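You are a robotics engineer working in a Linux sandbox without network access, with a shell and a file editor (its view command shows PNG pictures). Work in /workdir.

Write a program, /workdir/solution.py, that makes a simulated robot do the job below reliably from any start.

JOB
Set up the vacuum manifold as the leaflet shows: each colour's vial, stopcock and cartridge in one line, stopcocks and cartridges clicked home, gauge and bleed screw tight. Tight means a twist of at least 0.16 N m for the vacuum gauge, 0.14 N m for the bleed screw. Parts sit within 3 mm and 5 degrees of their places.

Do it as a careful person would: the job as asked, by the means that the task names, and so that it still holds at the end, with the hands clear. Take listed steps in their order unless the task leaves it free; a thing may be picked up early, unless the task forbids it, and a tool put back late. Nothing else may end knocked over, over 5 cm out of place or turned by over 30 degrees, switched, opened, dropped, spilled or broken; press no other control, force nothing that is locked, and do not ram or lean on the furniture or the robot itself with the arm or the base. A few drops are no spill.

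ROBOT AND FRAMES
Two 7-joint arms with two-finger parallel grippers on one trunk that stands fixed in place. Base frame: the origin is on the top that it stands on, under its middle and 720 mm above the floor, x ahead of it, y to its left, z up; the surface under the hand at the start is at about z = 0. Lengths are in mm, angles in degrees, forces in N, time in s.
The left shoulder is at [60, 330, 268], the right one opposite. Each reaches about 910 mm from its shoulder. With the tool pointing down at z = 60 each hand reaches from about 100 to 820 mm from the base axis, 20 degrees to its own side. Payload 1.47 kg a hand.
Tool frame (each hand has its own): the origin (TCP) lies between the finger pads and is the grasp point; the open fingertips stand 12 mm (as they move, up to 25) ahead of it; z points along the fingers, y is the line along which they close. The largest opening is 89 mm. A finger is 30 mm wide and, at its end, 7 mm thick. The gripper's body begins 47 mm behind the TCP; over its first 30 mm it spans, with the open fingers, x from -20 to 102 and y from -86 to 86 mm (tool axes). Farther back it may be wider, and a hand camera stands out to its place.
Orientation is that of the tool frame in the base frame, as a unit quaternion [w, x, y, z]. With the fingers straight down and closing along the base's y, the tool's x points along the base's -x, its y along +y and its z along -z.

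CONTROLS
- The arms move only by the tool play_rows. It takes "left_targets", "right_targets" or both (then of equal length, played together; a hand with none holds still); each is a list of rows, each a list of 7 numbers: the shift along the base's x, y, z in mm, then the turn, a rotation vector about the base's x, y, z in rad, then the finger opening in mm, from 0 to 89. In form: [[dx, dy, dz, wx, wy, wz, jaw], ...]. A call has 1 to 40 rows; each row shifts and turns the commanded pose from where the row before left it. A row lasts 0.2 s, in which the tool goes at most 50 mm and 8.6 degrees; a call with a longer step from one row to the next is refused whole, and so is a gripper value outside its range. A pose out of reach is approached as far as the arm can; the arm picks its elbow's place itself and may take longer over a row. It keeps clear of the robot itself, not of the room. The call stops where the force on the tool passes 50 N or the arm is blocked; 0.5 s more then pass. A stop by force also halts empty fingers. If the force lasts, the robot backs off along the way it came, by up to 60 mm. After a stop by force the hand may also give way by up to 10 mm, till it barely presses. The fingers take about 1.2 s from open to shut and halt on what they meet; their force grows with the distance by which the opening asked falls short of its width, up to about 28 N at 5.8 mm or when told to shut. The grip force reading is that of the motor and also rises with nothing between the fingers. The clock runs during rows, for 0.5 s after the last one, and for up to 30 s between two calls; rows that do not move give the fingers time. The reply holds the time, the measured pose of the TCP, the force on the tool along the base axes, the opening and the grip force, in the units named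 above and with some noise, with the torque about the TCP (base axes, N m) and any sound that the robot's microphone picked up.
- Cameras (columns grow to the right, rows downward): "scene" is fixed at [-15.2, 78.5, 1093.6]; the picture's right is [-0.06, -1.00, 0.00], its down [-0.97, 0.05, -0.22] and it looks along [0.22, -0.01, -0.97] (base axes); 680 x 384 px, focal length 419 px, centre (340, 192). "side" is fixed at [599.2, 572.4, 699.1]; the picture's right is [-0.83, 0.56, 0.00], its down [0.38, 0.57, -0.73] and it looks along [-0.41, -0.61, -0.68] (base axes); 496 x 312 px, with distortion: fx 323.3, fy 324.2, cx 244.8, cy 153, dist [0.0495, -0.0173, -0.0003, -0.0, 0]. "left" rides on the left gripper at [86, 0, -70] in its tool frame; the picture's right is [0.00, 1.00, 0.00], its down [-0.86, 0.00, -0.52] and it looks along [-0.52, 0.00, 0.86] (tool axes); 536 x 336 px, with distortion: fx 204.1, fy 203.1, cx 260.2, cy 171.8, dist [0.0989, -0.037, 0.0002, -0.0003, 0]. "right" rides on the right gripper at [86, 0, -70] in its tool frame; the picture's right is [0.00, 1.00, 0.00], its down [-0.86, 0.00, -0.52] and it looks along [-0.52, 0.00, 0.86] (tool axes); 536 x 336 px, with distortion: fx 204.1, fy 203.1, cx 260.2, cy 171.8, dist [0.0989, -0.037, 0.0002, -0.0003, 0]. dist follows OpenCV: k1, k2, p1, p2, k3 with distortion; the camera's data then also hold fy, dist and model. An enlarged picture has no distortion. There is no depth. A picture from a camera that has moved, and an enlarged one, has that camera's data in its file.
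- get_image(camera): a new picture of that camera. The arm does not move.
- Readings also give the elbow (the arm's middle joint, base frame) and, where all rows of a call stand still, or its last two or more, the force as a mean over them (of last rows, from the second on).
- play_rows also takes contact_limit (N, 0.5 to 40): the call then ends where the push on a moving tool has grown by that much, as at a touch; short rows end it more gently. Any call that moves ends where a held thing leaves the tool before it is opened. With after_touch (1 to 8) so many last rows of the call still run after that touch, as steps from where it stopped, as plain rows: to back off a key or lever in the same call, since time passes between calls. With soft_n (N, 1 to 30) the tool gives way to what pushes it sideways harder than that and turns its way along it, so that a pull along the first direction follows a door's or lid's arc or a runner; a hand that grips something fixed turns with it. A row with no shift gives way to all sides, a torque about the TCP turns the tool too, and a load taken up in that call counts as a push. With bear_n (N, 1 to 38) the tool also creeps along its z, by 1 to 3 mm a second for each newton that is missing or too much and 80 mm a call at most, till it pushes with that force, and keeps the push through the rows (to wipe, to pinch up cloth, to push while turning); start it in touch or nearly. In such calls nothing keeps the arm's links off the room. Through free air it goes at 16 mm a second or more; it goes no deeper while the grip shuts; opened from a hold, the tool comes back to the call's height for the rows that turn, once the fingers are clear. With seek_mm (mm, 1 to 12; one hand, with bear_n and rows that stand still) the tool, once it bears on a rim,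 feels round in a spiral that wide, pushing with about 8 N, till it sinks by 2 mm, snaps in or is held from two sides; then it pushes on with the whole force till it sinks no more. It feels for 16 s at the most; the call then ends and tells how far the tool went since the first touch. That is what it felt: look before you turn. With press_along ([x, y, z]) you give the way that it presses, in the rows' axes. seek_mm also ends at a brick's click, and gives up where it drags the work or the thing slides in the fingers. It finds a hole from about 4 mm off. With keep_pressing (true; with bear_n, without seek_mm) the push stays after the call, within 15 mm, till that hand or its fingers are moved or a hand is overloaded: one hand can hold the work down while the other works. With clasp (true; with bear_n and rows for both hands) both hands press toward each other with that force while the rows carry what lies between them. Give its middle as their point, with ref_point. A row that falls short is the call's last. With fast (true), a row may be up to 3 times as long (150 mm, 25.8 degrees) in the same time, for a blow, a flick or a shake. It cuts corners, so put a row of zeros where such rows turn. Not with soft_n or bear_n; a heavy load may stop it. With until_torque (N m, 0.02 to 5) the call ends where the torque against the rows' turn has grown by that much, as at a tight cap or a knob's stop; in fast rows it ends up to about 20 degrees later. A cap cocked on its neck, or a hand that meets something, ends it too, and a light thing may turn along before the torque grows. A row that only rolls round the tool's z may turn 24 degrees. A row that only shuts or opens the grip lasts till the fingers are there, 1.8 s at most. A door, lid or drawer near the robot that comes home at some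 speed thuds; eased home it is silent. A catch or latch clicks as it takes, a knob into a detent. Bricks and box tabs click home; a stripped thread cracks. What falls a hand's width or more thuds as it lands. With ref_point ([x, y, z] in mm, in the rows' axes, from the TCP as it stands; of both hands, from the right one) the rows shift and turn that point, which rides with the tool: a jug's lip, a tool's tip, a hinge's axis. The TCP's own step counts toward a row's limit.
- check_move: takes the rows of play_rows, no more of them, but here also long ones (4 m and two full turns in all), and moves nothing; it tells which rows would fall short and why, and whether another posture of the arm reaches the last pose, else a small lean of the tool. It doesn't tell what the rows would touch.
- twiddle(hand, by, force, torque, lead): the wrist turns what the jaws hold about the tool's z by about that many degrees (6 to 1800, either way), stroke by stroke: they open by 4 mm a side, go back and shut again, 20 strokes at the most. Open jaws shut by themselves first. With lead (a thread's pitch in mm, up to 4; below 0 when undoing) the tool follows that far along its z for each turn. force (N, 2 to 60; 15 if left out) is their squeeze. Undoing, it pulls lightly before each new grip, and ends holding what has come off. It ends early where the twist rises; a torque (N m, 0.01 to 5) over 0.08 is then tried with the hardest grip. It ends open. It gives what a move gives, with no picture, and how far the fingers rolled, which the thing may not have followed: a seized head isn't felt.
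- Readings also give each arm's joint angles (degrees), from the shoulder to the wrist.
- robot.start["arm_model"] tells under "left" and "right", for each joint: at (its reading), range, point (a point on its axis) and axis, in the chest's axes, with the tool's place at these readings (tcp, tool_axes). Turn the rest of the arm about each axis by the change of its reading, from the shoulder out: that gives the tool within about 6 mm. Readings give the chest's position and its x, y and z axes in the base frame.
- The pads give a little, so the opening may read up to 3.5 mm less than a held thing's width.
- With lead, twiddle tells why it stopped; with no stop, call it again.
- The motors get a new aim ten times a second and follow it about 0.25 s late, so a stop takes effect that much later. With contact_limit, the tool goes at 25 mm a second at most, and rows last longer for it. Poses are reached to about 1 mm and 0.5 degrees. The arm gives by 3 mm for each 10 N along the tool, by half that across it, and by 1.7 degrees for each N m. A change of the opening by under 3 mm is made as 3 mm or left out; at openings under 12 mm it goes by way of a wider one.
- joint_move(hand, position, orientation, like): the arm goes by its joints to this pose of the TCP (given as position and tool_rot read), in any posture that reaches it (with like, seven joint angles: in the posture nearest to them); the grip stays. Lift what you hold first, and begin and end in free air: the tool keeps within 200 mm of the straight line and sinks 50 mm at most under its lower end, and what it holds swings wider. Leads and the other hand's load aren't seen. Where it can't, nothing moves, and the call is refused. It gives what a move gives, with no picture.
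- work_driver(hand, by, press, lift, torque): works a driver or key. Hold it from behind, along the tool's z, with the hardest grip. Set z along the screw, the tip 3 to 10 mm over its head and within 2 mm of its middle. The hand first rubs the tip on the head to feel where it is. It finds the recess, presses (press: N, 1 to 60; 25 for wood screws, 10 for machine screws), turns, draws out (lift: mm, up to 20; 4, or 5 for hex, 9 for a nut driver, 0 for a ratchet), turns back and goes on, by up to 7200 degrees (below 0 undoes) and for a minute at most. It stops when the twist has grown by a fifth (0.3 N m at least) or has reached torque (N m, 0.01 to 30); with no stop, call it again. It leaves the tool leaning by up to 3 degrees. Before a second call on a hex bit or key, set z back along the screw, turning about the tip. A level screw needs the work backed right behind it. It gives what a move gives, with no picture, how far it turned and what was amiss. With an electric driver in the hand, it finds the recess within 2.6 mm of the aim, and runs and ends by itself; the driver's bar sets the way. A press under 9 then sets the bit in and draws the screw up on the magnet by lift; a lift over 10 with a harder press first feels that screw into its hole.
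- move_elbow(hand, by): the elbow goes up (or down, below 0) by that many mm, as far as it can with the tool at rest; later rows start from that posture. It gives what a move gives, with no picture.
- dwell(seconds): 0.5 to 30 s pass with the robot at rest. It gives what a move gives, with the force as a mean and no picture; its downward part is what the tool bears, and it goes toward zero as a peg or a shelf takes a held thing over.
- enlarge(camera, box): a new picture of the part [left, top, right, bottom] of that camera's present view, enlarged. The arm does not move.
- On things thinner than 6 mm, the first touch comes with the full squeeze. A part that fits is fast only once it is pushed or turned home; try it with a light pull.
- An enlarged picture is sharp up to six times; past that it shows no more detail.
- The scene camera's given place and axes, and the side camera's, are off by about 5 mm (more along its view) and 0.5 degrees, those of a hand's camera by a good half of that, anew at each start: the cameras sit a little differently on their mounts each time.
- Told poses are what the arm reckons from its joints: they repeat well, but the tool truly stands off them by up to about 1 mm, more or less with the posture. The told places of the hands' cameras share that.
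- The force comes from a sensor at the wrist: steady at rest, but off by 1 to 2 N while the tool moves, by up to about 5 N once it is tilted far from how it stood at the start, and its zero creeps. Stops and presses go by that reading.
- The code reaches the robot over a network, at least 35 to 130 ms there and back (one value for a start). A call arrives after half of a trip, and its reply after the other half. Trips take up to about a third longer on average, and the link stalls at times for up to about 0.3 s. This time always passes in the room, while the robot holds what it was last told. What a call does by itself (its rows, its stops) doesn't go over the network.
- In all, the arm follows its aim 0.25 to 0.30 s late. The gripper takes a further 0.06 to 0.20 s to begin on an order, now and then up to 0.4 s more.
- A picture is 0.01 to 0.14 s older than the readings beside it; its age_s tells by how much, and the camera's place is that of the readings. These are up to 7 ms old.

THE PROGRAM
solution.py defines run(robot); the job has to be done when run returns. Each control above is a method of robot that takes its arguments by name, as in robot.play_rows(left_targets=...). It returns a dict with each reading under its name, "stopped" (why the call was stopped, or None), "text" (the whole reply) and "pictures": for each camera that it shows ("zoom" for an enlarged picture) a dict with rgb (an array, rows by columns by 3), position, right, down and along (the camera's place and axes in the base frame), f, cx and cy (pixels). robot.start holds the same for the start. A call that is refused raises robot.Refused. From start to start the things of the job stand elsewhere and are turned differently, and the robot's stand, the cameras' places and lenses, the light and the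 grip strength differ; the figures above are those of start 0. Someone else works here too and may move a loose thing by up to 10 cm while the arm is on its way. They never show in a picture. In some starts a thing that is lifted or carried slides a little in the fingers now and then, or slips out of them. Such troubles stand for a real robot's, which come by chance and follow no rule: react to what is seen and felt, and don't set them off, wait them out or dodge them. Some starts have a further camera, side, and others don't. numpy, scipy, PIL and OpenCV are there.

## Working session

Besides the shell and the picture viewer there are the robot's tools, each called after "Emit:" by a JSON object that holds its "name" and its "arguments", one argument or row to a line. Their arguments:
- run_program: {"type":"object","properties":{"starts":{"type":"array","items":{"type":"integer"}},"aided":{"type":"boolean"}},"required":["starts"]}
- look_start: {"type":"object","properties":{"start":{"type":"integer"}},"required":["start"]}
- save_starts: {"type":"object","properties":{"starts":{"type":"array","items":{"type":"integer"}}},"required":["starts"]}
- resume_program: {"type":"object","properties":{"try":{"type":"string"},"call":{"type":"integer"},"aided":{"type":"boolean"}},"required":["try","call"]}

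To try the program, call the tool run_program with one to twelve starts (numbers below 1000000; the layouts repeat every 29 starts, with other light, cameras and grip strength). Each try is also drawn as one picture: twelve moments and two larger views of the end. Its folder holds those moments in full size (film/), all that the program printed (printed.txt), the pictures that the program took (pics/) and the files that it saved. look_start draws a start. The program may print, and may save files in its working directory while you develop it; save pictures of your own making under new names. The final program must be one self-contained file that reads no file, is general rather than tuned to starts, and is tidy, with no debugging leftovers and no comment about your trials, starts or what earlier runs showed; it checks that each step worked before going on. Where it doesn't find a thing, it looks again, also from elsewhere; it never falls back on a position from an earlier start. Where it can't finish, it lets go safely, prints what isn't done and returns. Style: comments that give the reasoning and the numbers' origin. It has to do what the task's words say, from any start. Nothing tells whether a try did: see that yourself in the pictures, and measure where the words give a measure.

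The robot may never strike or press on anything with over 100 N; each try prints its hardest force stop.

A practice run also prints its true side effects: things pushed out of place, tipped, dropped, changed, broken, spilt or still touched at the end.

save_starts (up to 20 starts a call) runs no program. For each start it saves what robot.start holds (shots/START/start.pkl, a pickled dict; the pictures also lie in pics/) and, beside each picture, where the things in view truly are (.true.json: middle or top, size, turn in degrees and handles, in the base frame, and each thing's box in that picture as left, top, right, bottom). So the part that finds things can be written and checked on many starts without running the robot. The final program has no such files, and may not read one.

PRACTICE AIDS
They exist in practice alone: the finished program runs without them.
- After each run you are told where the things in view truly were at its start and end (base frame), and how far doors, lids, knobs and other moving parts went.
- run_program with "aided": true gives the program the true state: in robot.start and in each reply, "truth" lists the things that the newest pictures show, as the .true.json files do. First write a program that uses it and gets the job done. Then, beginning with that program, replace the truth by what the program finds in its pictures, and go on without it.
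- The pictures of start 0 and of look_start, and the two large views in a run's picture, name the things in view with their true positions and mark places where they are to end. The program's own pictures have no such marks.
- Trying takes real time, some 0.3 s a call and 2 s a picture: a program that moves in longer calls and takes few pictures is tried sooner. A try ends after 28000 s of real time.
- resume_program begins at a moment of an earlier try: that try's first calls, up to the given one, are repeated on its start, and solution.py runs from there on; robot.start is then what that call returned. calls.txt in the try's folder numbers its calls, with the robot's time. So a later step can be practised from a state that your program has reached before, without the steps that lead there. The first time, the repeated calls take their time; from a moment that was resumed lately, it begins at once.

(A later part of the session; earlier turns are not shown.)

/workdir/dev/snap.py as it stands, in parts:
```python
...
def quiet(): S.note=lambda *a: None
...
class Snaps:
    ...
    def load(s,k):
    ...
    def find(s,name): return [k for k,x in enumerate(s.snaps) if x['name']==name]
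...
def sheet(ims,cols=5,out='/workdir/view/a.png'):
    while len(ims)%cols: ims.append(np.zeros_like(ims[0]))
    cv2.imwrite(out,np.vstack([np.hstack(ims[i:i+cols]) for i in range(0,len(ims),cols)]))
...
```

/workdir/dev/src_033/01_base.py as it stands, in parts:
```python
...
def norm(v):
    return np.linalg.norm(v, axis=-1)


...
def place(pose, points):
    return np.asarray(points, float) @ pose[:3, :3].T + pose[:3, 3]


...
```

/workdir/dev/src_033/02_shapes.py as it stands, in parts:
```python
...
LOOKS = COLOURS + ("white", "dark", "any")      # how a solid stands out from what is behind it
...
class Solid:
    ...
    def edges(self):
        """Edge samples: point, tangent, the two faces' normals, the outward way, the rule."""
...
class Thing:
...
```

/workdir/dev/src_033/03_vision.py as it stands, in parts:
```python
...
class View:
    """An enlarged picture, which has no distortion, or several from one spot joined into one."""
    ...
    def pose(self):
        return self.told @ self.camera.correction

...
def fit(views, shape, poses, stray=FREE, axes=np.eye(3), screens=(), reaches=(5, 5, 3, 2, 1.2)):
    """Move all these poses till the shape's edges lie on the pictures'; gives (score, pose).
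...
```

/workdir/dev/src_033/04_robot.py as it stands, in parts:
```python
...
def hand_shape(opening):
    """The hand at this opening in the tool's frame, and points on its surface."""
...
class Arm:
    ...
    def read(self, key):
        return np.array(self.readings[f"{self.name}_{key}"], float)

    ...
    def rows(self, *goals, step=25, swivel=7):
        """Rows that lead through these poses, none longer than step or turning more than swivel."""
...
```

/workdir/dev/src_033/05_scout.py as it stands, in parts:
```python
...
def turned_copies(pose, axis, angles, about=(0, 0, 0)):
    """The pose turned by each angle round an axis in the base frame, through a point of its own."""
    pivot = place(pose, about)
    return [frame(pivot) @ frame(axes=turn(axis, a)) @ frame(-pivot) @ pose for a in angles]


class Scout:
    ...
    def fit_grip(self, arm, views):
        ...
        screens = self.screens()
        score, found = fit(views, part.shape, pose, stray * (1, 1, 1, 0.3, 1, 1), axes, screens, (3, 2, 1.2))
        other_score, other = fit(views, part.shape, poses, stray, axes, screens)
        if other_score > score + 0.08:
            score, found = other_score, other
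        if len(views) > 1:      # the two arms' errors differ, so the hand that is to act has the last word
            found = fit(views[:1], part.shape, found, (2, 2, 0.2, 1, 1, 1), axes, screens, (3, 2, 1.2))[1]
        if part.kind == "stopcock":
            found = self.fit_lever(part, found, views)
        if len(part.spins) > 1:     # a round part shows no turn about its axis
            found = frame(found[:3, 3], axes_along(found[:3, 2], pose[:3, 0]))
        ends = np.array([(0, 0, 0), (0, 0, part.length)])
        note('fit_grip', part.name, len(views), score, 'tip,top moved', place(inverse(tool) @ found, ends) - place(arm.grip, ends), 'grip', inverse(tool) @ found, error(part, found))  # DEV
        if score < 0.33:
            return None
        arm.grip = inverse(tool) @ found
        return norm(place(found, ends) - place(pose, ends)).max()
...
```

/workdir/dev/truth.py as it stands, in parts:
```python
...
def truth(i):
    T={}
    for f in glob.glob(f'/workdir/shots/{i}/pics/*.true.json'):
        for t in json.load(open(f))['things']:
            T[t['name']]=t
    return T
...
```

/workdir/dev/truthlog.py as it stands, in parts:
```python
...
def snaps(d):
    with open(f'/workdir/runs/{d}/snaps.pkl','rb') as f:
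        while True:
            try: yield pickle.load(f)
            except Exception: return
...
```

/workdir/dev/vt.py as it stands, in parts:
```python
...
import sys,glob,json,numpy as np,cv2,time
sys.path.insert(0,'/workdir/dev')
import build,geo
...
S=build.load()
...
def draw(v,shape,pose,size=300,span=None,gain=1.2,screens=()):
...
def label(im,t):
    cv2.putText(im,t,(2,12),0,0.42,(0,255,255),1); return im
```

```bash
cd /workdir && cat dev/vt.py | head -30; sed -n 186,203p dev/src/02_shapes.py; cat > /tmp/lv0.py <<'E'
import sys,glob,pickle,numpy as np
sys.path.insert(0,'/workdir/dev')
from snap import *
quiet()
out=[]
for d in sorted(glob.glob('/workdir/runs/03[23]_*')+glob.glob('/workdir/runs/029_*')):
    R=Snaps(d.split('/')[-1])
    for k in R.find('fit_lever'):
        sn=R.snaps[k]; pose=sn['args'][1]
        if pose[2,3]>115 or pose[2,2]<0.9: continue
        f,a,kw=R.load(k); t=R.truth.get(a[0].name)
        if t is None: continue
        r=f(*a,**kw); yaw=np.degrees(np.arctan2(r[1,0],r[0,0]))
        seat=R.job.scout.seat(a[0],-90)
        out.append((d.split('/')[-1],k,yaw-t['yaw']))
        if abs(yaw-t['yaw'])>2.5: print(d.split('/')[-1],k,a[0].name,'err %.1f'%(yaw-t['yaw']),'truth',t['yaw'],t['tilt'],np.round(pose[:3,3]-seat[:3,3],1),np.round(r[:3,3]-pose[:3,3],1), 'z',t['centre'][2])
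e=np.array([o[2] for o in out]); print(len(e),'mean',e[abs(e)<8].mean(),'sd',e[abs(e)<8].std())
pickle.dump(out,open('/tmp/lv.pkl','wb'))
E
timeout 550 python /tmp/lv0.py
```

```text
# offline vision tools
import sys,glob,json,numpy as np,cv2,time
sys.path.insert(0,'/workdir/dev')
import build,geo
from mont import mont
from truth import truth
S=build.load()
class Cam:
    def __init__(s): s.correction=np.eye(4); s.gain=None
    def balance(s,rgb):
        if s.gain is None:
            m=np.median(rgb,(0,1)); s.gain=(m.mean()/m*[.94,1,1.04]).astype(np.float32)
        return s.gain
def view(files,cam=None):
    if isinstance(files,str): files=[files]
    return S.View([geo.load(f) for f in files],cam or Cam())
def draw(v,shape,pose,size=300,span=None,gain=1.2,screens=()):
    c=S.place(pose,shape.middle); uv=v.pixel(c); mm=(c-v.eye)@v.pose[:3,2]/v.f
    span=span or 2.3*shape.radius; k=size/(span/mm)
    M=np.array([[k,0,size/2-k*uv[0]],[0,k,size/2-k*uv[1]]])
    im=np.clip(cv2.warpAffine(v.rgb,M,(size,size),flags=cv2.INTER_CUBIC)*gain,0,255).astype(np.uint8)[...,::-1].copy()
    h,p,ac,off,sure,step,_=S.find_edges(v,shape,pose[None],1.2,screens)
    for q,o,s,st in zip(v.pixel(p),off,sure,step):
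        met=s*s/(1+(o/max(st,.65))**4)
        cv2.circle(im,tuple(np.round((M@[*q,1])*8).astype(int)),9,(255,255,0) if met>.5 else (255,0,255),-1,cv2.LINE_AA,3)
    return im
def label(im,t):
    cv2.putText(im,t,(2,12),0,0.42,(0,255,255),1); return im
                          cylinder(7.9, (72, 74), "any", (None, WHOLE), clear=True))
            self.length, self.spot, self.head = 74, 59, 17
            self.rests = [(upright, 5), (turn(X, 90), 8)]
            self.grips = [(5, 74, 16)]
            self.seat, self.mouth = 8, 33
        elif kind == "stopcock":
            shape = Shape(cylinder(2, (0.4, 7), colour, (OUTLINE, None)),
                          cylinder(6.5, (7, 28), colour),
                          Solid((6.5, 9), (-2.5, 2.5), (11, 17)),
                          LEVER.solids[1])
            self.length, self.spot, self.head = 28, 16.5, 10
            # It rolls until the lever meets the bench, 20 degrees below the level.
            self.rests = [(turn(X, 90) @ turn(Z, roll), 6.5) for roll in (-20, 200)] + [(upright, -7)]
            self.grips = [(7, 28, 18)]
            self.seat, self.mouth = 104, 7
            self.spins = [-90]          # the lever, along x, faces away from the lid's handle
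        elif kind == "cartridge":
            shape = Shape(cylinder(1.8, (0.4, 7), "white", (OUTLINE, None)),
029_start145 92 green stopcock err 268.4 truth -89.0 1 [-0.6  0.3  1.6] [-0.  0. -0.] z 119.0
029_start145 107 blue stopcock err 270.2 truth -91.0 0 [ 0.3  0.5 -0.2] [-0.2 -0.  -0.2] z 119.0
029_start145 128 yellow stopcock err -89.8 truth -89.0 1 [-0.3  0.1  1.8] [-0.3  0.1 -0.3] z 119.0
029_start145 143 red stopcock err -91.2 truth -87.0 0 [-0.2 -0.7  0.5] [-0.1  0.2 -0.1] z 119.0
029_start145 144 red stopcock err -89.5 truth -89.0 0 [-0.4 -0.4  0.4] [-0.1  0.2 -0. ] z 119.0
029_start146 95 red stopcock err -88.4 truth -91.0 2 [-0.   0.6  0.9] [-0.1 -0.1 -0.1] z 119.0
029_start146 110 green stopcock err -87.5 truth -87.0 2 [0.1 0.3 1. ] [ 0.  -0.2  0. ] z 119.0
029_start146 111 green stopcock err 271.5 truth -93.0 2 [-0.  -0.1  1. ] [-0.  -0.1 -0. ] z 119.0
029_start146 130 yellow stopcock err -90.7 truth -89.0 1 [0.2 0.9 1.1] [-0.2  0.  -0.1] z 119.0
029_start146 145 blue stopcock err -88.4 truth -88.0 1 [-0.6 -0.   1.2] [-0.  -0.1 -0. ] z 119.0
029_start146 146 blue stopcock err 271.3 truth -92.0 1 [-0.6 -0.   1.1] [-0.1 -0.3 -0.1] z 119.0
029_start147 96 red stopcock err 270.6 truth -91.0 1 [ 0.5  0.5 -0.3] [-0.1  0.1 -0.1] z 119.0
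029_start147 111 green stopcock err -88.2 truth -90.0 0 [ 1.1 -0.2 -0.1] [-0.2  0.2 -0.3] z 119.0
029_start147 112 green stopcock err 271.5 truth -92.0 0 [ 0.9 -0.1 -0.5] [-0.2  0.1 -0.2] z 119.0
029_start147 128 yellow stopcock err -90.6 truth -88.0 1 [ 0.1 -0.   1.2] [-0.1  0.4 -0.2] z 119.0
029_start147 149 blue stopcock err -87.3 truth -89.0 1 [-1.   1.   1.7] [0.1 0.  0.1] z 119.0
029_start147 150 blue stopcock err -87.7 truth -92.0 1 [-0.9  1.1  1.8] [-0.1 -0.  -0. ] z 119.0
029_start149 92 yellow stopcock err 269.6 truth -108.0 1 [-1.7  0.5  1.7] [0.1 0.1 0.1] z 119.0
029_start149 93 yellow stopcock err -90.2 truth -89.0 1 [-1.7  0.5  1.7] [-0.   0.1 -0. ] z 119.0
029_start149 108 green stopcock err 267.6 truth -88.0 1 [-0.7 -0.3  0.9] [ 0.1 -0.1  0.1] z 119.0
029_start149 127 blue stopcock err -88.0 truth -90.0 1 [-0.  -0.   1.2] [-0.2  0.2 -0.1] z 119.0
029_start149 128 blue stopcock err -87.2 truth -92.0 1 [-0.5  0.   1.1] [-0.2 -0.1 -0. ] z 119.0
029_start149 148 red stopcock err 271.2 truth -92.0 3 [-0.   0.8  1.2] [-0.1  0.2 -0. ] z 119.0
029_start151 122 red stopcock err -89.9 truth -90.0 0 [-0.5 -0.  -0.2] [ 0.  -0.1  0.1] z 119.0
029_start151 141 green stopcock err 270.1 truth -92.0 3 [-3.   0.2  2.2] [0.1 0.2 0.1] z 119.0
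029_start151 142 green stopcock err -87.6 truth -90.0 3 [-2.8  0.4  2.3] [0.1 0.3 0.1] z 119.0
029_start151 143 green stopcock err -86.2 truth -93.0 3 [-2.6  0.6  2.4] [ 0.   0.1 -0. ] z 119.0
029_start151 164 blue stopcock err -88.5 truth -89.0 3 [-0.2 -0.2  2.3] [-0.1 -0.1 -0.1] z 120.0
029_start151 165 blue stopcock err 271.8 truth -92.0 3 [-0.2  0.2  2.2] [-0.  0. -0.] z 120.0
029_start157 104 green stopcock err -88.8 truth -91.0 1 [ 0.6 -0.1  0.4] [-0.1 -0.  -0.1] z 119.0
029_start157 120 red stopcock err -88.7 truth -68.0 1 [-0.2  0.1  0.6] [-0.2  0.  -0.2] z 119.0
029_start157 121 red stopcock err 270.7 truth -91.0 1 [-0.8  0.6  0.4] [-0.  -0.1  0. ] z 119.0
029_start157 140 yellow stopcock err 270.4 truth -91.0 1 [ 0.2 -0.2 -0.1] [0.2 0.1 0.2] z 119.0
029_start166 93 yellow stopcock err -89.0 truth -90.0 1 [-0.4 -0.4  0.7] [-0.2  0.1 -0.1] z 119.0
029_start166 112 green stopcock err -87.4 truth -92.0 1 [-0.2 -0.   1.6] [0.  0.1 0. ] z 119.0
029_start166 129 red stopcock err 269.2 truth -90.0 1 [ 0.2 -0.2  0.2] [0.2 0.1 0.2] z 119.0
029_start166 157 blue stopcock err -88.3 truth -91.0 1 [-0.7  0.   1.5] [-0.2 -0.  -0.2] z 119.0
029_start171 130 green stopcock err -89.0 truth -89.0 4 [-0.5  0.1  2.6] [-0.2  0.1 -0.3] z 120.0
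029_start171 131 green stopcock err -88.5 truth -90.0 4 [-0.6  0.   2.4] [-0.1  0.  -0.2] z 120.0
029_start171 182 blue stopcock err 267.6 truth -90.0 1 [-1.1  0.3  1.7] [-0.1 -0.1 -0. ] z 119.0
029_start171 183 blue stopcock err -92.8 truth -87.0 1 [-1.   0.   1.8] [-0. -0. -0.] z 119.0
029_start172 104 red stopcock err 270.1 truth -94.0 1 [-1.   0.7  0.7] [-0.1 -0.2  0. ] z 119.0
029_start172 105 red stopcock err 268.5 truth -90.0 1 [-1.1  0.5  0.7] [-0.  -0.1  0. ] z 119.0
029_start172 121 green stopcock err -90.5 truth -88.0 1 [-0.5 -0.7  0.9] [-0.2 -0.3 -0.2] z 119.0
029_start172 122 green stopcock err -89.9 truth -90.0 1 [-0.6 -0.8  0.8] [-0.1 -0.  -0.1] z 119.0
029_start172 142 yellow stopcock err -90.5 truth -89.0 0 [ 0.6  0.1 -1.4] [0.1 0.1 0.2] z 119.0
029_start172 158 blue stopcock err -90.8 truth -89.0 1 [ 0.3  0.  -0.3] [-0.1 -0.3 -0. ] z 119.0
029_start173 91 red stopcock err -87.9 truth -87.0 1 [-0.3  0.2  1.3] [-0.1  0.  -0. ] z 119.0
029_start173 92 red stopcock err -87.0 truth -92.0 1 [-0.4  0.4  1.2] [-0.1  0.1 -0. ] z 119.0
029_start173 108 yellow stopcock err -88.6 truth -91.0 1 [ 0.2  0.  -0.2] [-0.  -0.2  0. ] z 119.0
029_start173 119 green stopcock err -90.7 truth -89.0 1 [-0.8 -0.6  1.3] [ 0.1 -0.   0.1] z 119.0
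029_start173 157 blue stopcock err 269.7 truth -90.0 2 [-0.3  0.2  1.7] [-0.1 -0.2 -0.1] z 119.0
032_start177 98 green stopcock err 272.3 truth -95.0 1 [ 0.1  0.  -0. ] [-0.   0.1  0. ] z 119.0
032_start177 99 green stopcock err -87.9 truth -92.0 1 [ 0.2 -0.1 -0. ] [-0.1  0.1 -0. ] z 119.0
032_start177 135 blue stopcock err 268.4 truth -90.0 1 [-0.9 -0.7  1.9] [-0.3 -0.3 -0.2] z 119.0
032_start177 154 red stopcock err -90.9 truth -82.0 1 [-1.2  0.2  0.7] [0.3 0.1 0.3] z 119.0
032_start177 155 red stopcock err -89.2 truth -90.0 1 [-0.9  0.5  1.1] [ 0.1 -0.2  0.1] z 119.0
032_start177 170 yellow stopcock err 269.5 truth -90.0 2 [-0.6 -0.5  2. ] [-0.2 -0.  -0.1] z 120.0
032_start179 97 red stopcock err -89.7 truth -88.0 1 [ 0.1 -0.5  0.5] [-0.1  0.1 -0. ] z 119.0
032_start179 98 red stopcock err 269.7 truth -90.0 1 [ 0.2 -0.4  0.4] [-0.  0.  0.] z 119.0
032_start179 114 yellow stopcock err 268.4 truth -89.0 1 [-0.1 -0.6  0.9] [-0.1  0.1 -0.1] z 119.0
032_start179 139 blue stopcock err 268.7 truth -89.0 0 [ 0.3 -0.3  0.5] [-0.1 -0.1 -0.1] z 119.0
032_start179 158 green stopcock err -91.3 truth -88.0 1 [-0.5  0.4  1.5] [-0.2  0.1 -0.1] z 119.0
032_start181 95 green stopcock err -88.1 truth -90.0 1 [0.6 0.4 0.6] [-0.2 -0.  -0.1] z 119.0
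032_start181 96 green stopcock err 271.7 truth -92.0 1 [0.  0.5 0.4] [ 0.  0. -0.] z 119.0
032_start181 111 yellow stopcock err 270.5 truth -92.0 1 [0.4 0.4 0.2] [-0.2 -0.1 -0.2] z 119.0
032_start181 126 red stopcock err -88.4 truth -90.0 1 [ 0.3  0.6 -0.7] [0.2 0.2 0.2] z 119.0
032_start181 127 red stopcock err 270.7 truth -91.0 1 [ 0.4  0.3 -0.5] [0.1 0.2 0.1] z 119.0
032_start181 143 blue stopcock err -89.8 truth -89.0 1 [0.4 0.5 1.5] [-0.2  0.1 -0.2] z 119.0
032_start182 91 red stopcock err -89.7 truth -90.0 1 [-0.5  0.1  2.4] [-0.2  0.1 -0.1] z 119.0
032_start182 106 green stopcock err -90.5 truth -89.0 1 [0.  0.2 0.7] [-0.1  0.3 -0.1] z 119.0
032_start182 125 yellow stopcock err 269.8 truth -93.0 1 [-1.   0.3  1.1] [-0.2 -0.2 -0.1] z 119.0
032_start182 126 yellow stopcock err 268.9 truth -90.0 1 [-1.3  0.1  1. ] [0.1 0.1 0.1] z 119.0
032_start182 146 blue stopcock err 270.6 truth -92.0 1 [-0.  -0.2  0.9] [-0.3 -0.1 -0.2] z 119.0
032_start182 147 blue stopcock err 270.0 truth -91.0 1 [-0.7  0.1  0.3] [ 0.2 -0.2  0.2] z 119.0
032_start183 91 red stopcock err 270.9 truth -91.0 1 [0.1 0.4 0.4] [-0.2 -0.2 -0.2] z 119.0
032_start183 106 blue stopcock err -88.9 truth -91.0 0 [-0.7 -0.1  1. ] [-0.3 -0.  -0.3] z 119.0
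032_start183 122 green stopcock err 271.9 truth -92.0 0 [-0.5 -0.1  0.3] [-0.  0. -0.] z 119.0
032_start183 140 yellow stopcock err 272.6 truth -93.0 1 [0.1 0.2 0.2] [ 0.  -0.1 -0. ] z 119.0
032_start184 101 yellow stopcock err 268.3 truth -89.0 3 [-0.8 -0.   1.3] [ 0.1 -0.1  0.1] z 120.0
032_start184 116 green stopcock err -88.3 truth -89.0 1 [-0.4  0.5  1.2] [ 0.  -0.1 -0. ] z 119.0
032_start184 117 green stopcock err 270.3 truth -92.0 1 [-0.4  0.4  1.2] [ 0.  -0.1 -0. ] z 119.0
032_start184 118 green stopcock err -89.3 truth -90.0 1 [-0.4  0.2  1.2] [ 0.  -0.1 -0. ] z 119.0
032_start184 133 blue stopcock err -91.6 truth -87.0 1 [-0.5 -0.2  1.2] [0.1 0.2 0.1] z 119.0
032_start184 149 red stopcock err 268.9 truth -89.0 2 [-0.5  0.1  1.4] [-0.  0. -0.] z 120.0
032_start185 101 blue stopcock err -89.7 truth -90.0 1 [-1.3 -0.5  1.6] [0.1 0.1 0.1] z 119.0
032_start185 117 red stopcock err 267.5 truth -90.0 1 [-0.1 -0.7  0.1] [-0.1 -0.1 -0. ] z 119.0
032_start185 118 red stopcock err 266.1 truth -87.0 1 [-0.2 -0.8  0.1] [-0.1 -0.1 -0. ] z 119.0
032_start185 135 green stopcock err 270.0 truth -91.0 2 [-0.1 -1.1  0.8] [-0.   0.1  0. ] z 120.0
032_start185 151 yellow stopcock err -88.0 truth -90.0 0 [-0.2 -0.5  0.4] [-0.1  0.1 -0.1] z 119.0
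032_start185 152 yellow stopcock err -87.0 truth -92.0 0 [-0.6  0.2  0.4] [-0.2  0.  -0.1] z 119.0
032_start187 92 red stopcock err -88.9 truth -91.0 2 [-0.7  0.2  1.1] [0.  0.1 0.1] z 119.0
032_start187 107 yellow stopcock err 270.7 truth -93.0 1 [0.4 0.1 0.8] [-0.1  0.2 -0.2] z 119.0
032_start187 108 yellow stopcock err 270.5 truth -91.0 1 [-0.6  0.   0.5] [ 0. -0. -0.] z 119.0
032_start187 124 blue stopcock err 270.7 truth -92.0 1 [-0.3  0.1  0.5] [-0.1  0.1 -0. ] z 119.0
032_start187 143 green stopcock err 272.7 truth -93.0 1 [ 0.6  0.2 -0.4] [ 0.  -0.2 -0.1] z 119.0
032_start188 91 yellow stopcock err 271.5 truth -94.0 1 [-0.2  0.2  0.6] [-0.1 -0.3 -0.1] z 119.0
032_start188 92 yellow stopcock err 271.5 truth -92.0 1 [-0.2 -0.1  0.6] [-0.   0.1  0. ] z 119.0
032_start188 102 yellow stopcock err 270.4 truth -91.0 1 [0.7 0.  2.7] [0.1 0.2 0.1] z 124.0
032_start188 121 red stopcock err -90.4 truth -46.0 3 [-0.2  0.3  1.6] [-0.1 -0.  -0.1] z 120.0
032_start188 122 red stopcock err 268.1 truth -89.0 3 [-1.2  0.2  1.2] [0.1 0.  0. ] z 120.0
032_start188 142 green stopcock err 269.7 truth -91.0 2 [-0.4 -0.   1. ] [0.1 0.  0.1] z 119.0
032_start188 164 blue stopcock err -91.9 truth -88.0 1 [-0.4 -0.   1.4] [-0.1  0.2 -0.1] z 119.0
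032_start189 91 yellow stopcock err -88.8 truth -88.0 2 [-1.8  0.7  1.9] [ 0.2 -0.2  0.1] z 119.0
032_start189 92 yellow stopcock err 270.8 truth -91.0 2 [-1.5  0.5  2. ] [ 0.1 -0.   0.1] z 119.0
032_start189 107 green stopcock err -89.0 truth -90.0 0 [-0.5  0.1  2.2] [-0.1  0.1 -0.1] z 119.0
032_start189 140 red stopcock err 270.8 truth -93.0 2 [-1.5 -0.3  3.4] [-0.2 -0.2 -0.3] z 119.0
032_start189 141 red stopcock err 270.6 truth -91.0 2 [-1.7 -0.4  3.1] [-0.2 -0.2 -0.2] z 119.0
032_start190 109 blue stopcock err -89.3 truth -89.0 1 [-0.4 -0.1  1.1] [-0.2 -0.  -0.1] z 119.0
032_start190 129 green stopcock err -88.4 truth -90.0 1 [-1.3 -0.4  1.7] [ 0.1 -0.   0.1] z 119.0
032_start190 145 yellow stopcock err 269.7 truth -91.0 0 [-0.5 -0.2  0.3] [-0.3 -0.1 -0.2] z 119.0
032_start190 160 red stopcock err -89.3 truth -88.0 2 [-0.5  1.1  1.5] [-0.  -0.3 -0. ] z 120.0
032_start190 161 red stopcock err -87.3 truth -91.0 2 [-0.3  0.8  1.4] [0.  0.1 0.1] z 120.0
032_start190 162 red stopcock err 271.6 truth -92.0 2 [-0.3  0.9  1.5] [-0.1 -0.1 -0. ] z 120.0
032_start191 96 yellow stopcock err -89.4 truth -90.0 2 [ 0.5  0.4 -0.5] [ 0.1 -0.1  0.1] z 119.0
032_start191 114 blue stopcock err -91.6 truth -87.0 4 [0.3 0.1 0.9] [-0.  -0.2  0. ] z 120.0
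032_start191 130 red stopcock err 270.3 truth -91.0 1 [-0.4  0.2  0. ] [0.2 0.3 0.2] z 119.0
032_start191 191 green stopcock err 271.0 truth -93.0 3 [-0.1  0.6  1.8] [-0.  -0.3 -0.1] z 120.0
032_start191 192 green stopcock err 269.7 truth -91.0 2 [-0.2  0.2  1.7] [-0.  -0.2 -0. ] z 119.0
033_start180 95 yellow stopcock err 269.3 truth -92.0 1 [-0.7 -0.1  1.7] [-0.  -0.1 -0.1] z 119.0
033_start180 96 yellow stopcock err -89.4 truth -89.0 1 [-0.5 -0.4  1.5] [-0.2  0.1 -0.2] z 119.0
033_start180 118 blue stopcock err -87.7 truth -89.0 1 [0.4 0.3 0.5] [-0.1  0.1 -0.1] z 119.0
033_start180 119 blue stopcock err -87.2 truth -92.0 1 [-0.1  0.6  0.4] [-0.1  0.1 -0. ] z 119.0
033_start180 160 green stopcock err -90.5 truth -89.0 2 [-0.5  0.1  0.7] [0.  0.2 0. ] z 119.0
033_start186 99 green stopcock err -87.2 truth -92.0 0 [-0.4  0.6  1.4] [-0.1  0.1 -0. ] z 119.0
033_start186 115 red stopcock err -89.0 truth -90.0 1 [-0.3  0.3  2. ] [-0.3  0.  -0.2] z 119.0
033_start186 134 yellow stopcock err -91.7 truth -88.0 1 [-0.4 -0.4  1. ] [-0.3 -0.1 -0.2] z 119.0
033_start186 153 blue stopcock err -88.7 truth -91.0 0 [-0.5  0.7  0.6] [-0.   0.1  0.1] z 119.0
033_start192 100 red stopcock err -89.0 truth -91.0 0 [ 0.   0.5 -0.7] [ 0.1 -0.1  0.2] z 119.0
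033_start192 115 blue stopcock err -88.7 truth -91.0 0 [0.3 0.  0.7] [-0.3 -0.3 -0.2] z 119.0
033_start192 131 yellow stopcock err -86.9 truth -92.0 1 [0.3 0.4 0.7] [-0.  -0.1 -0. ] z 119.0
033_start192 150 green stopcock err 270.8 truth -91.0 1 [ 0.8  0.2 -0.8] [-0.2 -0.2 -0.2] z 119.0
033_start193 92 blue stopcock err 268.9 truth -89.0 2 [-0.6  0.3  1.9] [-0. -0. -0.] z 119.0
033_start193 116 yellow stopcock err 268.7 truth -91.0 3 [-0.5 -1.1  2.2] [0.2 0.2 0.2] z 120.0
033_start193 117 yellow stopcock err -89.5 truth -89.0 4 [-0.2 -1.1  2.3] [0.2 0.2 0.2] z 120.0
033_start193 133 red stopcock err 283.5 truth -109.0 2 [-3.8  2.1  0.5] [ 0.  -0.2  0. ] z 122.0
033_start193 134 red stopcock err -43.9 truth -104.0 2 [-3.9  1.8  1.6] [0.1 0.  0.1] z 123.0
033_start193 135 red stopcock err 272.8 truth -136.0 2 [-4.   1.5  1.2] [0.2 0.1 0.1] z 122.0
033_start193 165 green stopcock err 271.7 truth -99.0 5 [-0.3 -0.4  3.2] [-0.2 -0.1 -0.2] z 120.0
033_start193 166 green stopcock err 270.6 truth -92.0 5 [-0.5 -0.5  3. ] [-0.1  0.  -0.1] z 120.0
033_start193 178 green stopcock err -90.8 truth -89.0 3 [ 0.3 -0.   1. ] [-0.1 -0.1 -0.1] z 119.0
033_start194 102 red stopcock err -86.6 truth -90.0 1 [-0.6 -0.2  1.1] [ 0.1 -0.1  0.2] z 119.0
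033_start194 103 red stopcock err 272.6 truth -94.0 1 [-1.  -0.4  1.3] [ 0.  0. -0.] z 119.0
033_start194 118 blue stopcock err 272.3 truth -94.0 1 [0.  0.1 1.2] [-0.1 -0.  -0.1] z 119.0
033_start194 133 green stopcock err -88.1 truth -91.0 1 [ 0.  -0.1  1. ] [-0.1  0.3 -0.1] z 119.0
033_start194 134 green stopcock err 273.0 truth -93.0 1 [-0.2  0.2  1. ] [-0.1 -0.  -0. ] z 119.0
033_start194 149 yellow stopcock err -86.9 truth -91.0 3 [-0.1  0.8  1.6] [0.1 0.1 0.1] z 120.0
033_start194 150 yellow stopcock err 273.2 truth -94.0 3 [-0.2  0.8  1.7] [-0.   0.1 -0. ] z 120.0
033_start195 94 yellow stopcock err -89.5 truth -89.0 1 [-0.4  0.4  0.9] [-0.1  0.1 -0.1] z 119.0
033_start195 95 yellow stopcock err -87.4 truth -91.0 1 [-0.6 -0.   1. ] [0.  0.2 0.1] z 119.0
033_start195 96 yellow stopcock err 270.5 truth -92.0 1 [-0.6  0.3  1.1] [ 0.1 -0.2  0.1] z 119.0
033_start195 115 green stopcock err -89.3 truth -74.0 2 [ 0.4  0.3 -0.6] [0.2 0.1 0.2] z 119.0
033_start195 116 green stopcock err -88.5 truth -90.0 1 [ 0.7  0.5 -0.4] [0.1 0.1 0.1] z 119.0
033_start195 133 red stopcock err 270.7 truth -94.0 1 [-0.1  0.2  0.1] [-0.1  0.  -0.1] z 119.0
033_start195 134 red stopcock err 269.0 truth -90.0 1 [-0.2  0.2  0. ] [-0.1 -0.1 -0. ] z 119.0
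033_start195 149 blue stopcock err 269.9 truth -92.0 0 [ 0.  -0.2  0.8] [ 0.1 -0.2  0.1] z 119.0
033_start195 150 blue stopcock err 268.9 truth -89.0 0 [ 0.1 -0.2  0.9] [-0.1 -0.  -0.1] z 119.0
033_start196 93 green stopcock err 267.0 truth -89.0 1 [-0.2 -0.4  1.2] [-0.2  0.2 -0.2] z 119.0
033_start196 94 green stopcock err -91.7 truth -87.0 1 [-0.4 -0.3  0.9] [-0.2  0.1 -0.2] z 119.0
033_start196 110 red stopcock err -93.3 truth -77.0 1 [-1.6 -0.6  0.7] [ 0.1 -0.   0.2] z 119.0
033_start196 111 red stopcock err -93.7 truth -86.0 1 [-1.7 -0.4  1. ] [0.2 0.  0.2] z 119.0
033_start196 128 blue stopcock err -91.3 truth -73.0 1 [-1.2  0.   1.4] [0.1 0.2 0.1] z 119.0
033_start196 129 blue stopcock err -90.7 truth -89.0 1 [-0.9  0.4  1.6] [ 0.1  0.1 -0. ] z 119.0
033_start196 148 yellow stopcock err 268.6 truth -89.0 0 [-0.3 -0.1  0.2] [-0.2 -0.1 -0.1] z 119.0
033_start197 98 blue stopcock err -87.7 truth -90.0 1 [-0.4 -0.2  1. ] [-0.1  0.1 -0. ] z 119.0
033_start197 99 blue stopcock err -86.4 truth -92.0 1 [-0.5 -0.1  1. ] [-0.   0.2  0.1] z 119.0
033_start197 114 yellow stopcock err -89.2 truth -88.0 1 [ 0.2 -0.4 -0.5] [-0.2  0.1 -0.1] z 119.0
033_start197 115 yellow stopcock err 270.5 truth -91.0 1 [-0.  -0.1 -0.4] [ 0.  -0.   0.1] z 119.0
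033_start197 130 green stopcock err 268.6 truth -91.0 2 [-0.1 -0.3  1. ] [-0.1 -0.  -0.1] z 119.0
033_start197 131 green stopcock err -90.9 truth -89.0 2 [ 0.  -0.2  0.9] [-0.1  0.2  0. ] z 119.0
033_start197 152 red stopcock err 269.9 truth -90.0 1 [ 0.4 -0.2  1.1] [-0.2  0.  -0.1] z 119.0
033_start198 100 green stopcock err 271.1 truth -92.0 1 [ 0.6 -0.5 -0.7] [-0.   0.1  0. ] z 119.0
033_start198 116 red stopcock err -88.7 truth -91.0 0 [-0.4 -0.3 -0.1] [-0.1  0.2 -0.1] z 119.0
033_start198 131 blue stopcock err 271.0 truth -92.0 0 [-0.5  0.2  0.6] [-0. -0.  0.] z 119.0
033_start198 146 yellow stopcock err 271.1 truth -93.0 0 [-0.2  0.1  0.2] [-0.1 -0.2 -0. ] z 119.0
033_start198 147 yellow stopcock err 269.7 truth -91.0 0 [-0.4 -0.4  0.2] [-0.1 -0.2 -0.1] z 119.0
033_start199 93 blue stopcock err -88.0 truth -92.0 0 [-0.3 -0.4 -0.1] [ 0.  -0.1  0.1] z 119.0
033_start199 112 green stopcock err 269.0 truth -91.0 1 [0.2 0.  0.9] [-0.  -0.1 -0. ] z 119.0
033_start199 113 green stopcock err 269.0 truth -89.0 1 [-0.2 -0.   1.1] [-0.2  0.  -0.2] z 119.0
033_start199 132 red stopcock err -88.6 truth -91.0 1 [0.4 0.6 0.7] [-0.3  0.1 -0.2] z 119.0
033_start199 152 yellow stopcock err -86.7 truth -91.0 0 [ 0.3 -0.1  0.1] [-0.1  0.1  0. ] z 119.0
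033_start199 153 yellow stopcock err -86.8 truth -93.0 0 [ 0.3 -0.1  0.1] [-0.1 -0.1  0. ] z 119.0
033_start202 114 red stopcock err -88.8 truth -88.0 1 [-0.6  0.7  0.9] [-0.1  0.  -0.1] z 119.0
033_start202 115 red stopcock err 270.3 truth -91.0 1 [-0.8  0.7  0.8] [-0.2  0.1 -0.2] z 119.0
033_start202 131 yellow stopcock err -87.4 truth -92.0 0 [ 0.9  0.1 -0.7] [0.1 0.1 0. ] z 119.0
033_start202 152 blue stopcock err 271.5 truth -116.0 0 [-0.2 -0.3  0.2] [ 0.   0.2 -0. ] z 119.0
033_start202 153 blue stopcock err 270.9 truth -91.0 0 [-0.4 -0.4  0.1] [-0.1 -0.1 -0. ] z 119.0
033_start202 163 green stopcock err 271.8 truth -92.0 1 [ 0.2 -0.1  0.5] [-0.1 -0.1 -0. ] z 119.0
033_start220 90 yellow stopcock err -89.4 truth -89.0 0 [-1.   0.2  0.8] [-0.   0.1 -0. ] z 119.0
033_start220 91 yellow stopcock err 269.3 truth -90.0 0 [-0.5 -0.3  1. ] [-0.1 -0.2 -0. ] z 119.0
033_start220 107 blue stopcock err 271.7 truth -93.0 0 [-0.7 -0.3  0.9] [-0.  -0.3 -0.1] z 119.0
033_start220 130 red stopcock err 273.0 truth -95.0 28 [0.2 0.1 1.5] [0.1 0.  0. ] z 121.0
033_start220 131 red stopcock err -84.4 truth -93.0 28 [-0.1 -0.3  1.6] [0.2 0.2 0. ] z 121.0
033_start220 132 red stopcock err 274.4 truth -95.0 29 [-0.1 -0.1  1.8] [0.2 0.1 0. ] z 121.0
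033_start220 142 red stopcock err 276.0 truth -96.0 28 [-0.3 -0.3  1.7] [ 0.1 -0.  -0. ] z 121.0
033_start220 166 green stopcock err 269.1 truth -90.0 1 [ 0.3 -0.1  0.1] [-0.1  0.1 -0. ] z 119.0
033_start220 185 red stopcock err 270.6 truth -92.0 1 [ 0.6  0.3 -0.7] [0.1 0.  0.2] z 119.0
197 mean nan sd nan/tmp/lv0.py:17: RuntimeWarning: Mean of empty slice.
  e=np.array([o[2] for o in out]); print(len(e),'mean',e[abs(e)<8].mean(),'sd',e[abs(e)<8].std())
numpy/_core/_methods.py:144: RuntimeWarning: invalid value encountered in scalar divide
  ret = ret.dtype.type(ret / rcount)
numpy/_core/_methods.py:222: RuntimeWarning: Degrees of freedom <= 0 for slice
  ret = _var(a, axis=axis, dtype=dtype, out=out, ddof=ddof,
numpy/_core/_methods.py:180: RuntimeWarning: invalid value encountered in divide
  arrmean = um.true_divide(arrmean, div, out=arrmean,
numpy/_core/_methods.py:214: RuntimeWarning: invalid value encountered in scalar divide
  ret = ret.dtype.type(ret / rcount)
```

```bash
cd /workdir && cat > /tmp/lv1.py <<'E'
import sys,glob,pickle,numpy as np
sys.path.insert(0,'/workdir/dev')
from snap import *
quiet()
L=pickle.load(open('/tmp/lv.pkl','rb'))
data=[];R=None
for d,k,_ in L:
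    if R is None or not R.dir.endswith(d): R=Snaps(d)
    f,a,kw=R.load(k); t=R.truth[a[0].name]; v=a[2][0]
    cam=SimpleNamespace(correction=v.camera.correction.copy())
    c=S.place(a[1],(0,0,15)); 
    data.append(dict(run=d,k=k,name=a[0].name,pose=a[1],seat=R.job.scout.seat(a[0],-90),truth=t,tool=v.camera.arm.pose,gap=v.camera.arm.gap,
        view=dict(f=v.f,told=v.told,centre=v.centre,size=v.size,rgb=v.rgb.astype(np.float16),camera=cam),
        screens=[(x.name,x.pose) for x in R.job.scout.screens()]))
pickle.dump(data,open('/tmp/lvdata.pkl','wb'))
E
timeout 550 python /tmp/lv1.py; ls -la /tmp/lvdata.pkl
cat > /tmp/lvlib.py <<'E'
import sys,pickle,numpy as np
sys.path.insert(0,'/workdir/dev')
from snap import *
quiet()
R=Snaps('033_start196'); THINGS={t.name:t for t in R.job.room.things}
D=pickle.load(open('/tmp/lvdata.pkl','rb'))
D=[d for d in D if d['truth']['tilt']<10]
for d in D:
    v=S.View.__new__(S.View); v.__dict__.update(d['view']); v.rgb=v.rgb.astype(np.float32)
    v.hands=[S.Thing('hand',S.hand_shape(d['gap'])[0],d['tool'])]; d['v']=v
    d['part']=THINGS[d['name']]
    d['scr']=[S.Thing(n,THINGS[n].shape,p) for n,p in d['screens'] if n in THINGS and np.linalg.norm(p[:3,3]-d['pose'][:3,3])<150]
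def err(d,r): return (np.degrees(np.arctan2(r[1,0],r[0,0]))-d['truth']['yaw']+90+180)%360-180
def report(name,f):
    e=np.array([err(d,f(d)) for d in D]); ok=abs(e)<8
    print('%-28s mean %.2f sd %.2f  >3: %d  >4: %d  wild %d'%(name,e[ok].mean(),e[ok].std(),(abs(e)>3).sum(),(abs(e)>4).sum(),(~ok).sum()),flush=True); return e
def cur(d,pose=None):
    pose=d['pose'] if pose is None else pose
    poses=S.turned_copies(pose,pose[:3,2],sorted(range(-48,49,4),key=abs))
    for shape,play in ((S.LEVER,0.05),(d['part'].shape,0.5)):
        poses=S.fit([d['v']],shape,poses,(play,)*5+(5,),pose[:3,:3],d['scr'],(1.2,1.2))[1]
    return poses
E
cat > /tmp/lv2.py <<'E'
exec(open('/tmp/lvlib.py').read())
e=report('cur',cur)
order=np.argsort(-abs(e))[:12]
sheet([label(draw(D[i]['v'],D[i]['part'].shape,cur(D[i]),300,span=44,screens=D[i]['scr']),'%s %d e%.1f'%(D[i]['run'][-3:],D[i]['k'],e[i])) for i in order],4)
E
timeout 500 python /tmp/lv2.py
```

```text
-rw-r--r-- 1 agent agent 210964535 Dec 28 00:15 /tmp/lvdata.pkl
cur                          mean 0.56 sd 1.60  >3: 14  >4: 1  wild 1
```

View /workdir/view/a.png

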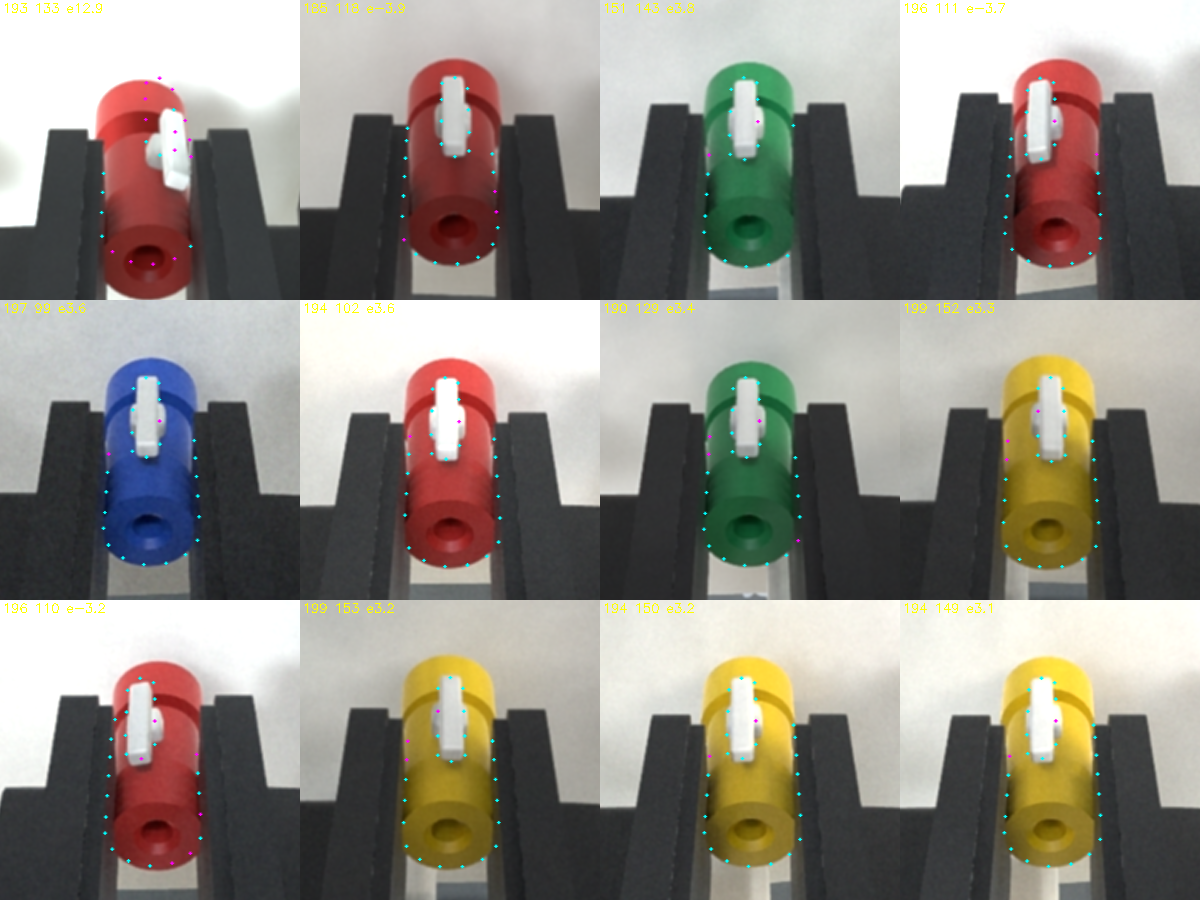

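```bash
cd /workdir && sed -n 1,150p dev/src/02_shapes.py
```

```text
# ---------------------------------------------------------------------------------------------
# Shapes
# ---------------------------------------------------------------------------------------------

COLOURS = ("red", "yellow", "green", "blue")
LOOKS = COLOURS + ("white", "dark", "any")      # how a solid stands out from what is behind it

# Which stretch of a rim shows as an edge: where it bounds the solid's outline, where it faces
# the camera (a painted band's end), or wherever it is in sight (a face unlike its sides).
OUTLINE, NEAR, WHOLE = range(3)


class Solid:
    """A box, or a cylinder along z, in its thing's frame."""

    def __init__(self, x, y, z, look=None, rims=(OUTLINE, OUTLINE), round_=False, clear=False):
        low, high = np.array([x, y, z], float).T
        self.middle, self.half = (low + high) / 2, (high - low) / 2
        self.look, self.rims, self.round, self.clear = look, rims, round_, clear

    def moved(self, step):
        twin = copy.copy(self)
        twin.middle = self.middle + step
        return twin

    def distance(self, points):
        """Signed distance from the surface, below 0 inside."""
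        q = np.abs(points - self.middle)
        if self.round:
            q = np.stack([np.hypot(q[..., 0], q[..., 1]), q[..., 2]], -1) - self.half[1:]
        else:
            q = q - self.half
        return norm(np.maximum(q, 0)) + np.minimum(q.max(-1), 0)

    def crossing(self, points, rays):
        """Where each line enters and leaves; 0.3 mm is shaved off so that own edges miss."""
        p, half = points - self.middle, np.maximum(self.half - 0.3, 1e-3)
        rays = np.where(np.abs(rays) < 1e-6, 1e-6, rays)
        ends = (-half - p) / rays, (half - p) / rays
        enter, leave = np.minimum(*ends).max(-1), np.maximum(*ends).min(-1)
        if self.round:
            a = (rays[:, :2] ** 2).sum(1)
            b = (p[:, :2] * rays[:, :2]).sum(1) / a
            chord = np.sqrt(np.maximum(b * b - ((p[:, :2] ** 2).sum(1) - half[0] ** 2) / a, 0))
            enter, leave = np.maximum(enter, -b - chord), np.minimum(leave, -b + chord)
        return enter, leave

    def surface(self, spacing):
        counts = np.ceil(2 * self.half / spacing).astype(int) + 1
        grid = np.array(list(itertools.product(*[np.linspace(-1, 1, n) for n in counts])))
        grid = grid[np.abs(grid).max(1) > 0.999]
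        if self.round:
            grid[:, :2] = unit(grid[:, :2]) * np.abs(grid[:, :2]).max(1, keepdims=True)
        return self.middle + grid * self.half

    def edges(self):
        """Edge samples: point, tangent, the two faces' normals, the outward way, the rule."""
        def spread(half):
            count = int(np.clip(half / 2, 1, 10))
            return (np.arange(count) + 0.5) / count * 2 * half - half

        def around(count):
            return [turn(Z, 360 * k / count)[:, 0] for k in range(count)]

        if self.round:
            radius, half = self.half[1:]
            walls = [(r * radius, r) for r in around(int(np.clip(2 * radius, 6, 30)))]
            posts = [(r * radius, turn(Z, -7.5) @ r, turn(Z, 7.5) @ r) for r in around(24)]
        else:
            half, sides = self.half[2], [X, Y, -X, -Y]
            walls = [(n * self.half + t * s, n) for n, t in zip(sides, sides[1:] + sides)
                     for s in spread(abs(t @ self.half))]
            posts = [((a + b) * self.half, a, b) for a, b in zip(sides, sides[1:] + sides)]
        for end, rule in zip((-Z, Z), self.rims):
            for point, normal in walls if rule is not None else ():
                out = {OUTLINE: normal + end, NEAR: end, WHOLE: normal}[rule]
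                yield self.middle + point + end * half, np.cross(Z, normal), normal, end, out, rule
        for point, a, b in posts if half > 1.5 else ():
            for s in spread(half):
                yield self.middle + point + s * Z, Z, a, b, a + b, OUTLINE


def cylinder(radius, z, look=None, rims=(OUTLINE, OUTLINE), at=(0, 0), clear=False):
    x, y = ((c - radius, c + radius) for c in at)
    return Solid(x, y, z, look, rims, True, clear)


class Shape:
    """Solids that move as one."""

    def __init__(self, *solids):
        self.solids = solids
        corners = np.array([s.middle + k * s.half for s in solids for k in (-1, 1)])
        self.middle = (corners.min(0) + corners.max(0)) / 2
        self.radius = norm(corners.max(0) - self.middle)
        rows = [(*e, LOOKS.index(s.look)) for s in solids if s.look for e in s.edges()]
        self.edges = [np.array(column) for column in zip(*rows)]

    def distance(self, points):
        return np.min([s.distance(points) for s in self.solids], 0)

    def surface(self, spacing):
        return np.concatenate([s.surface(spacing) for s in self.solids])

    def hides(self, points, rays, looks):
        """No edge shows behind a solid, nor in front of one of its own colour."""
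        hidden = np.zeros(len(points), bool)
        for solid in self.solids:
            if not solid.clear:
                enter, leave = solid.crossing(points, rays)
                alike = solid.look in COLOURS and looks == LOOKS.index(solid.look)
                hidden |= (enter < leave) & ((leave > 0) | alike)
        return hidden


class Thing:
    def __init__(self, name, shape, pose=None):
        self.name, self.shape, self.pose = name, shape, pose

    @property
    def middle(self):
        return place(self.pose, self.shape.middle)

    def distance(self, points):
        return self.shape.distance(place(inverse(self.pose), points))


# All sizes below were measured in pictures. The tank and the lid share one frame: x runs from the
# gauge's end to the bleed screw's, y toward the handle, and the places lie in one line 6 mm off
# the middle, 42 mm apart.
LINE = {name: np.array([42.0 * k - 105, -6, 0])
        for k, name in enumerate(("gauge",) + COLOURS + ("bleed",))}
RING_HEIGHT = 41
LID_HEIGHT = 86         # the tank is 92 high and the lid's skirt sinks 6 into it
PORT_HEIGHT = 25        # over the lid's underside

TANK = Shape(
    *[Solid((-122, 122), y, (0, 92), clear=True) for y in ((-38, -35), (35, 38))],
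    *[Solid(x, (-38, 38), (0, 92), clear=True) for x in ((-122, -119), (119, 122))],
    Solid((-92, 92), (-29, 17), (0, RING_HEIGHT)),
    *[cylinder(16, (RING_HEIGHT,) * 2, c, (None, WHOLE), LINE[c][:2]) for c in COLOURS])
LID = Shape(
    Solid((-118, 118), (-34, 34), (0, 6)),
    Solid((-125, 125), (-41, 41), (6, 14), "white", (None, OUTLINE)),
    Solid((-19, 19), (26, 36), (14, 38)),
    cylinder(8.8, (16, PORT_HEIGHT), "yellow", at=LINE["gauge"][:2]),
    cylinder(7.4, (16, PORT_HEIGHT), "dark", at=LINE["bleed"][:2]),
    *[cylinder(7.2, (15, PORT_HEIGHT - 1), c, at=LINE[c][:2]) for c in COLOURS])
FITTINGS_HOLDER = Shape(
```

```bash
cd /workdir && cat > /tmp/lv3.py <<'E'
exec(open('/tmp/lvlib.py').read())
import copy
def dense(shape,k):
    sh=copy.copy(shape); rows=[]
    for s in shape.solids:
        if not s.look: continue
        for e in s.edges():
            p,t=e[0],e[1]
            if abs(t[2])>0.9:
                n=int(np.clip(s.half[2]/2,1,10)); pitch=2*s.half[2]/n
                for j in range(k): rows.append((p+((j+.5)/k-.5)*pitch*S.Z,*e[1:],S.LOOKS.index(s.look)))
            else: rows.append((*e,S.LOOKS.index(s.look)))
    sh.edges=[np.array(c) for c in zip(*rows)]; return sh
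SH={}
def var(k=1,hands=True,play=(0.5,)*5,reaches=(1.2,1.2),pre=None):
    def f(d):
        pose=d['pose']; v=d['v']; keep=v.hands
        key=(d['name'],k)
        if key not in SH: SH[key]=dense(d['part'].shape,k)
        if not hands: v.hands=[]
        poses=S.turned_copies(pose,pose[:3,2],sorted(range(-48,49,4),key=abs))
        poses=S.fit([v],S.LEVER,poses,(0.05,)*5+(5,),pose[:3,:3],d['scr'],(1.2,1.2))[1]
        poses=S.fit([v],SH[key],poses,tuple(play)+(5,),pose[:3,:3],d['scr'],reaches)[1]
        v.hands=keep
        return poses
    return f
report('nohands',var(hands=False))
report('nohands k4',var(4,False))
report('nohands k4 it4',var(4,False,reaches=(1.2,)*4))
report('nohands k4 it4 play',var(4,False,(0.5,1,1,2,0.5),reaches=(1.2,)*4))
report('nohands k4 it4 play r2',var(4,False,(0.5,1,1,2,0.5),reaches=(2,1.2,1.2,0.8)))
report('nohands k1 it4 play r2',var(1,False,(0.5,1,1,2,0.5),reaches=(2,1.2,1.2,0.8)))
report('hands k4 it4 play r2',var(4,True,(0.5,1,1,2,0.5),reaches=(2,1.2,1.2,0.8)))
E
timeout 550 python /tmp/lv3.py
```

```text
nohands                      mean 0.61 sd 1.61  >3: 16  >4: 1  wild 1
nohands k4                   mean 0.78 sd 1.83  >3: 32  >4: 5  wild 1
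nohands k4 it4               mean 0.91 sd 1.93  >3: 37  >4: 8  wild 1
nohands k4 it4 play          mean 0.93 sd 2.01  >3: 40  >4: 10  wild 1
nohands k4 it4 play r2       mean 1.05 sd 2.00  >3: 42  >4: 10  wild 1
nohands k1 it4 play r2       mean 0.74 sd 1.68  >3: 21  >4: 2  wild 1
hands k4 it4 play r2         mean 0.87 sd 2.00  >3: 40  >4: 9  wild 1
```

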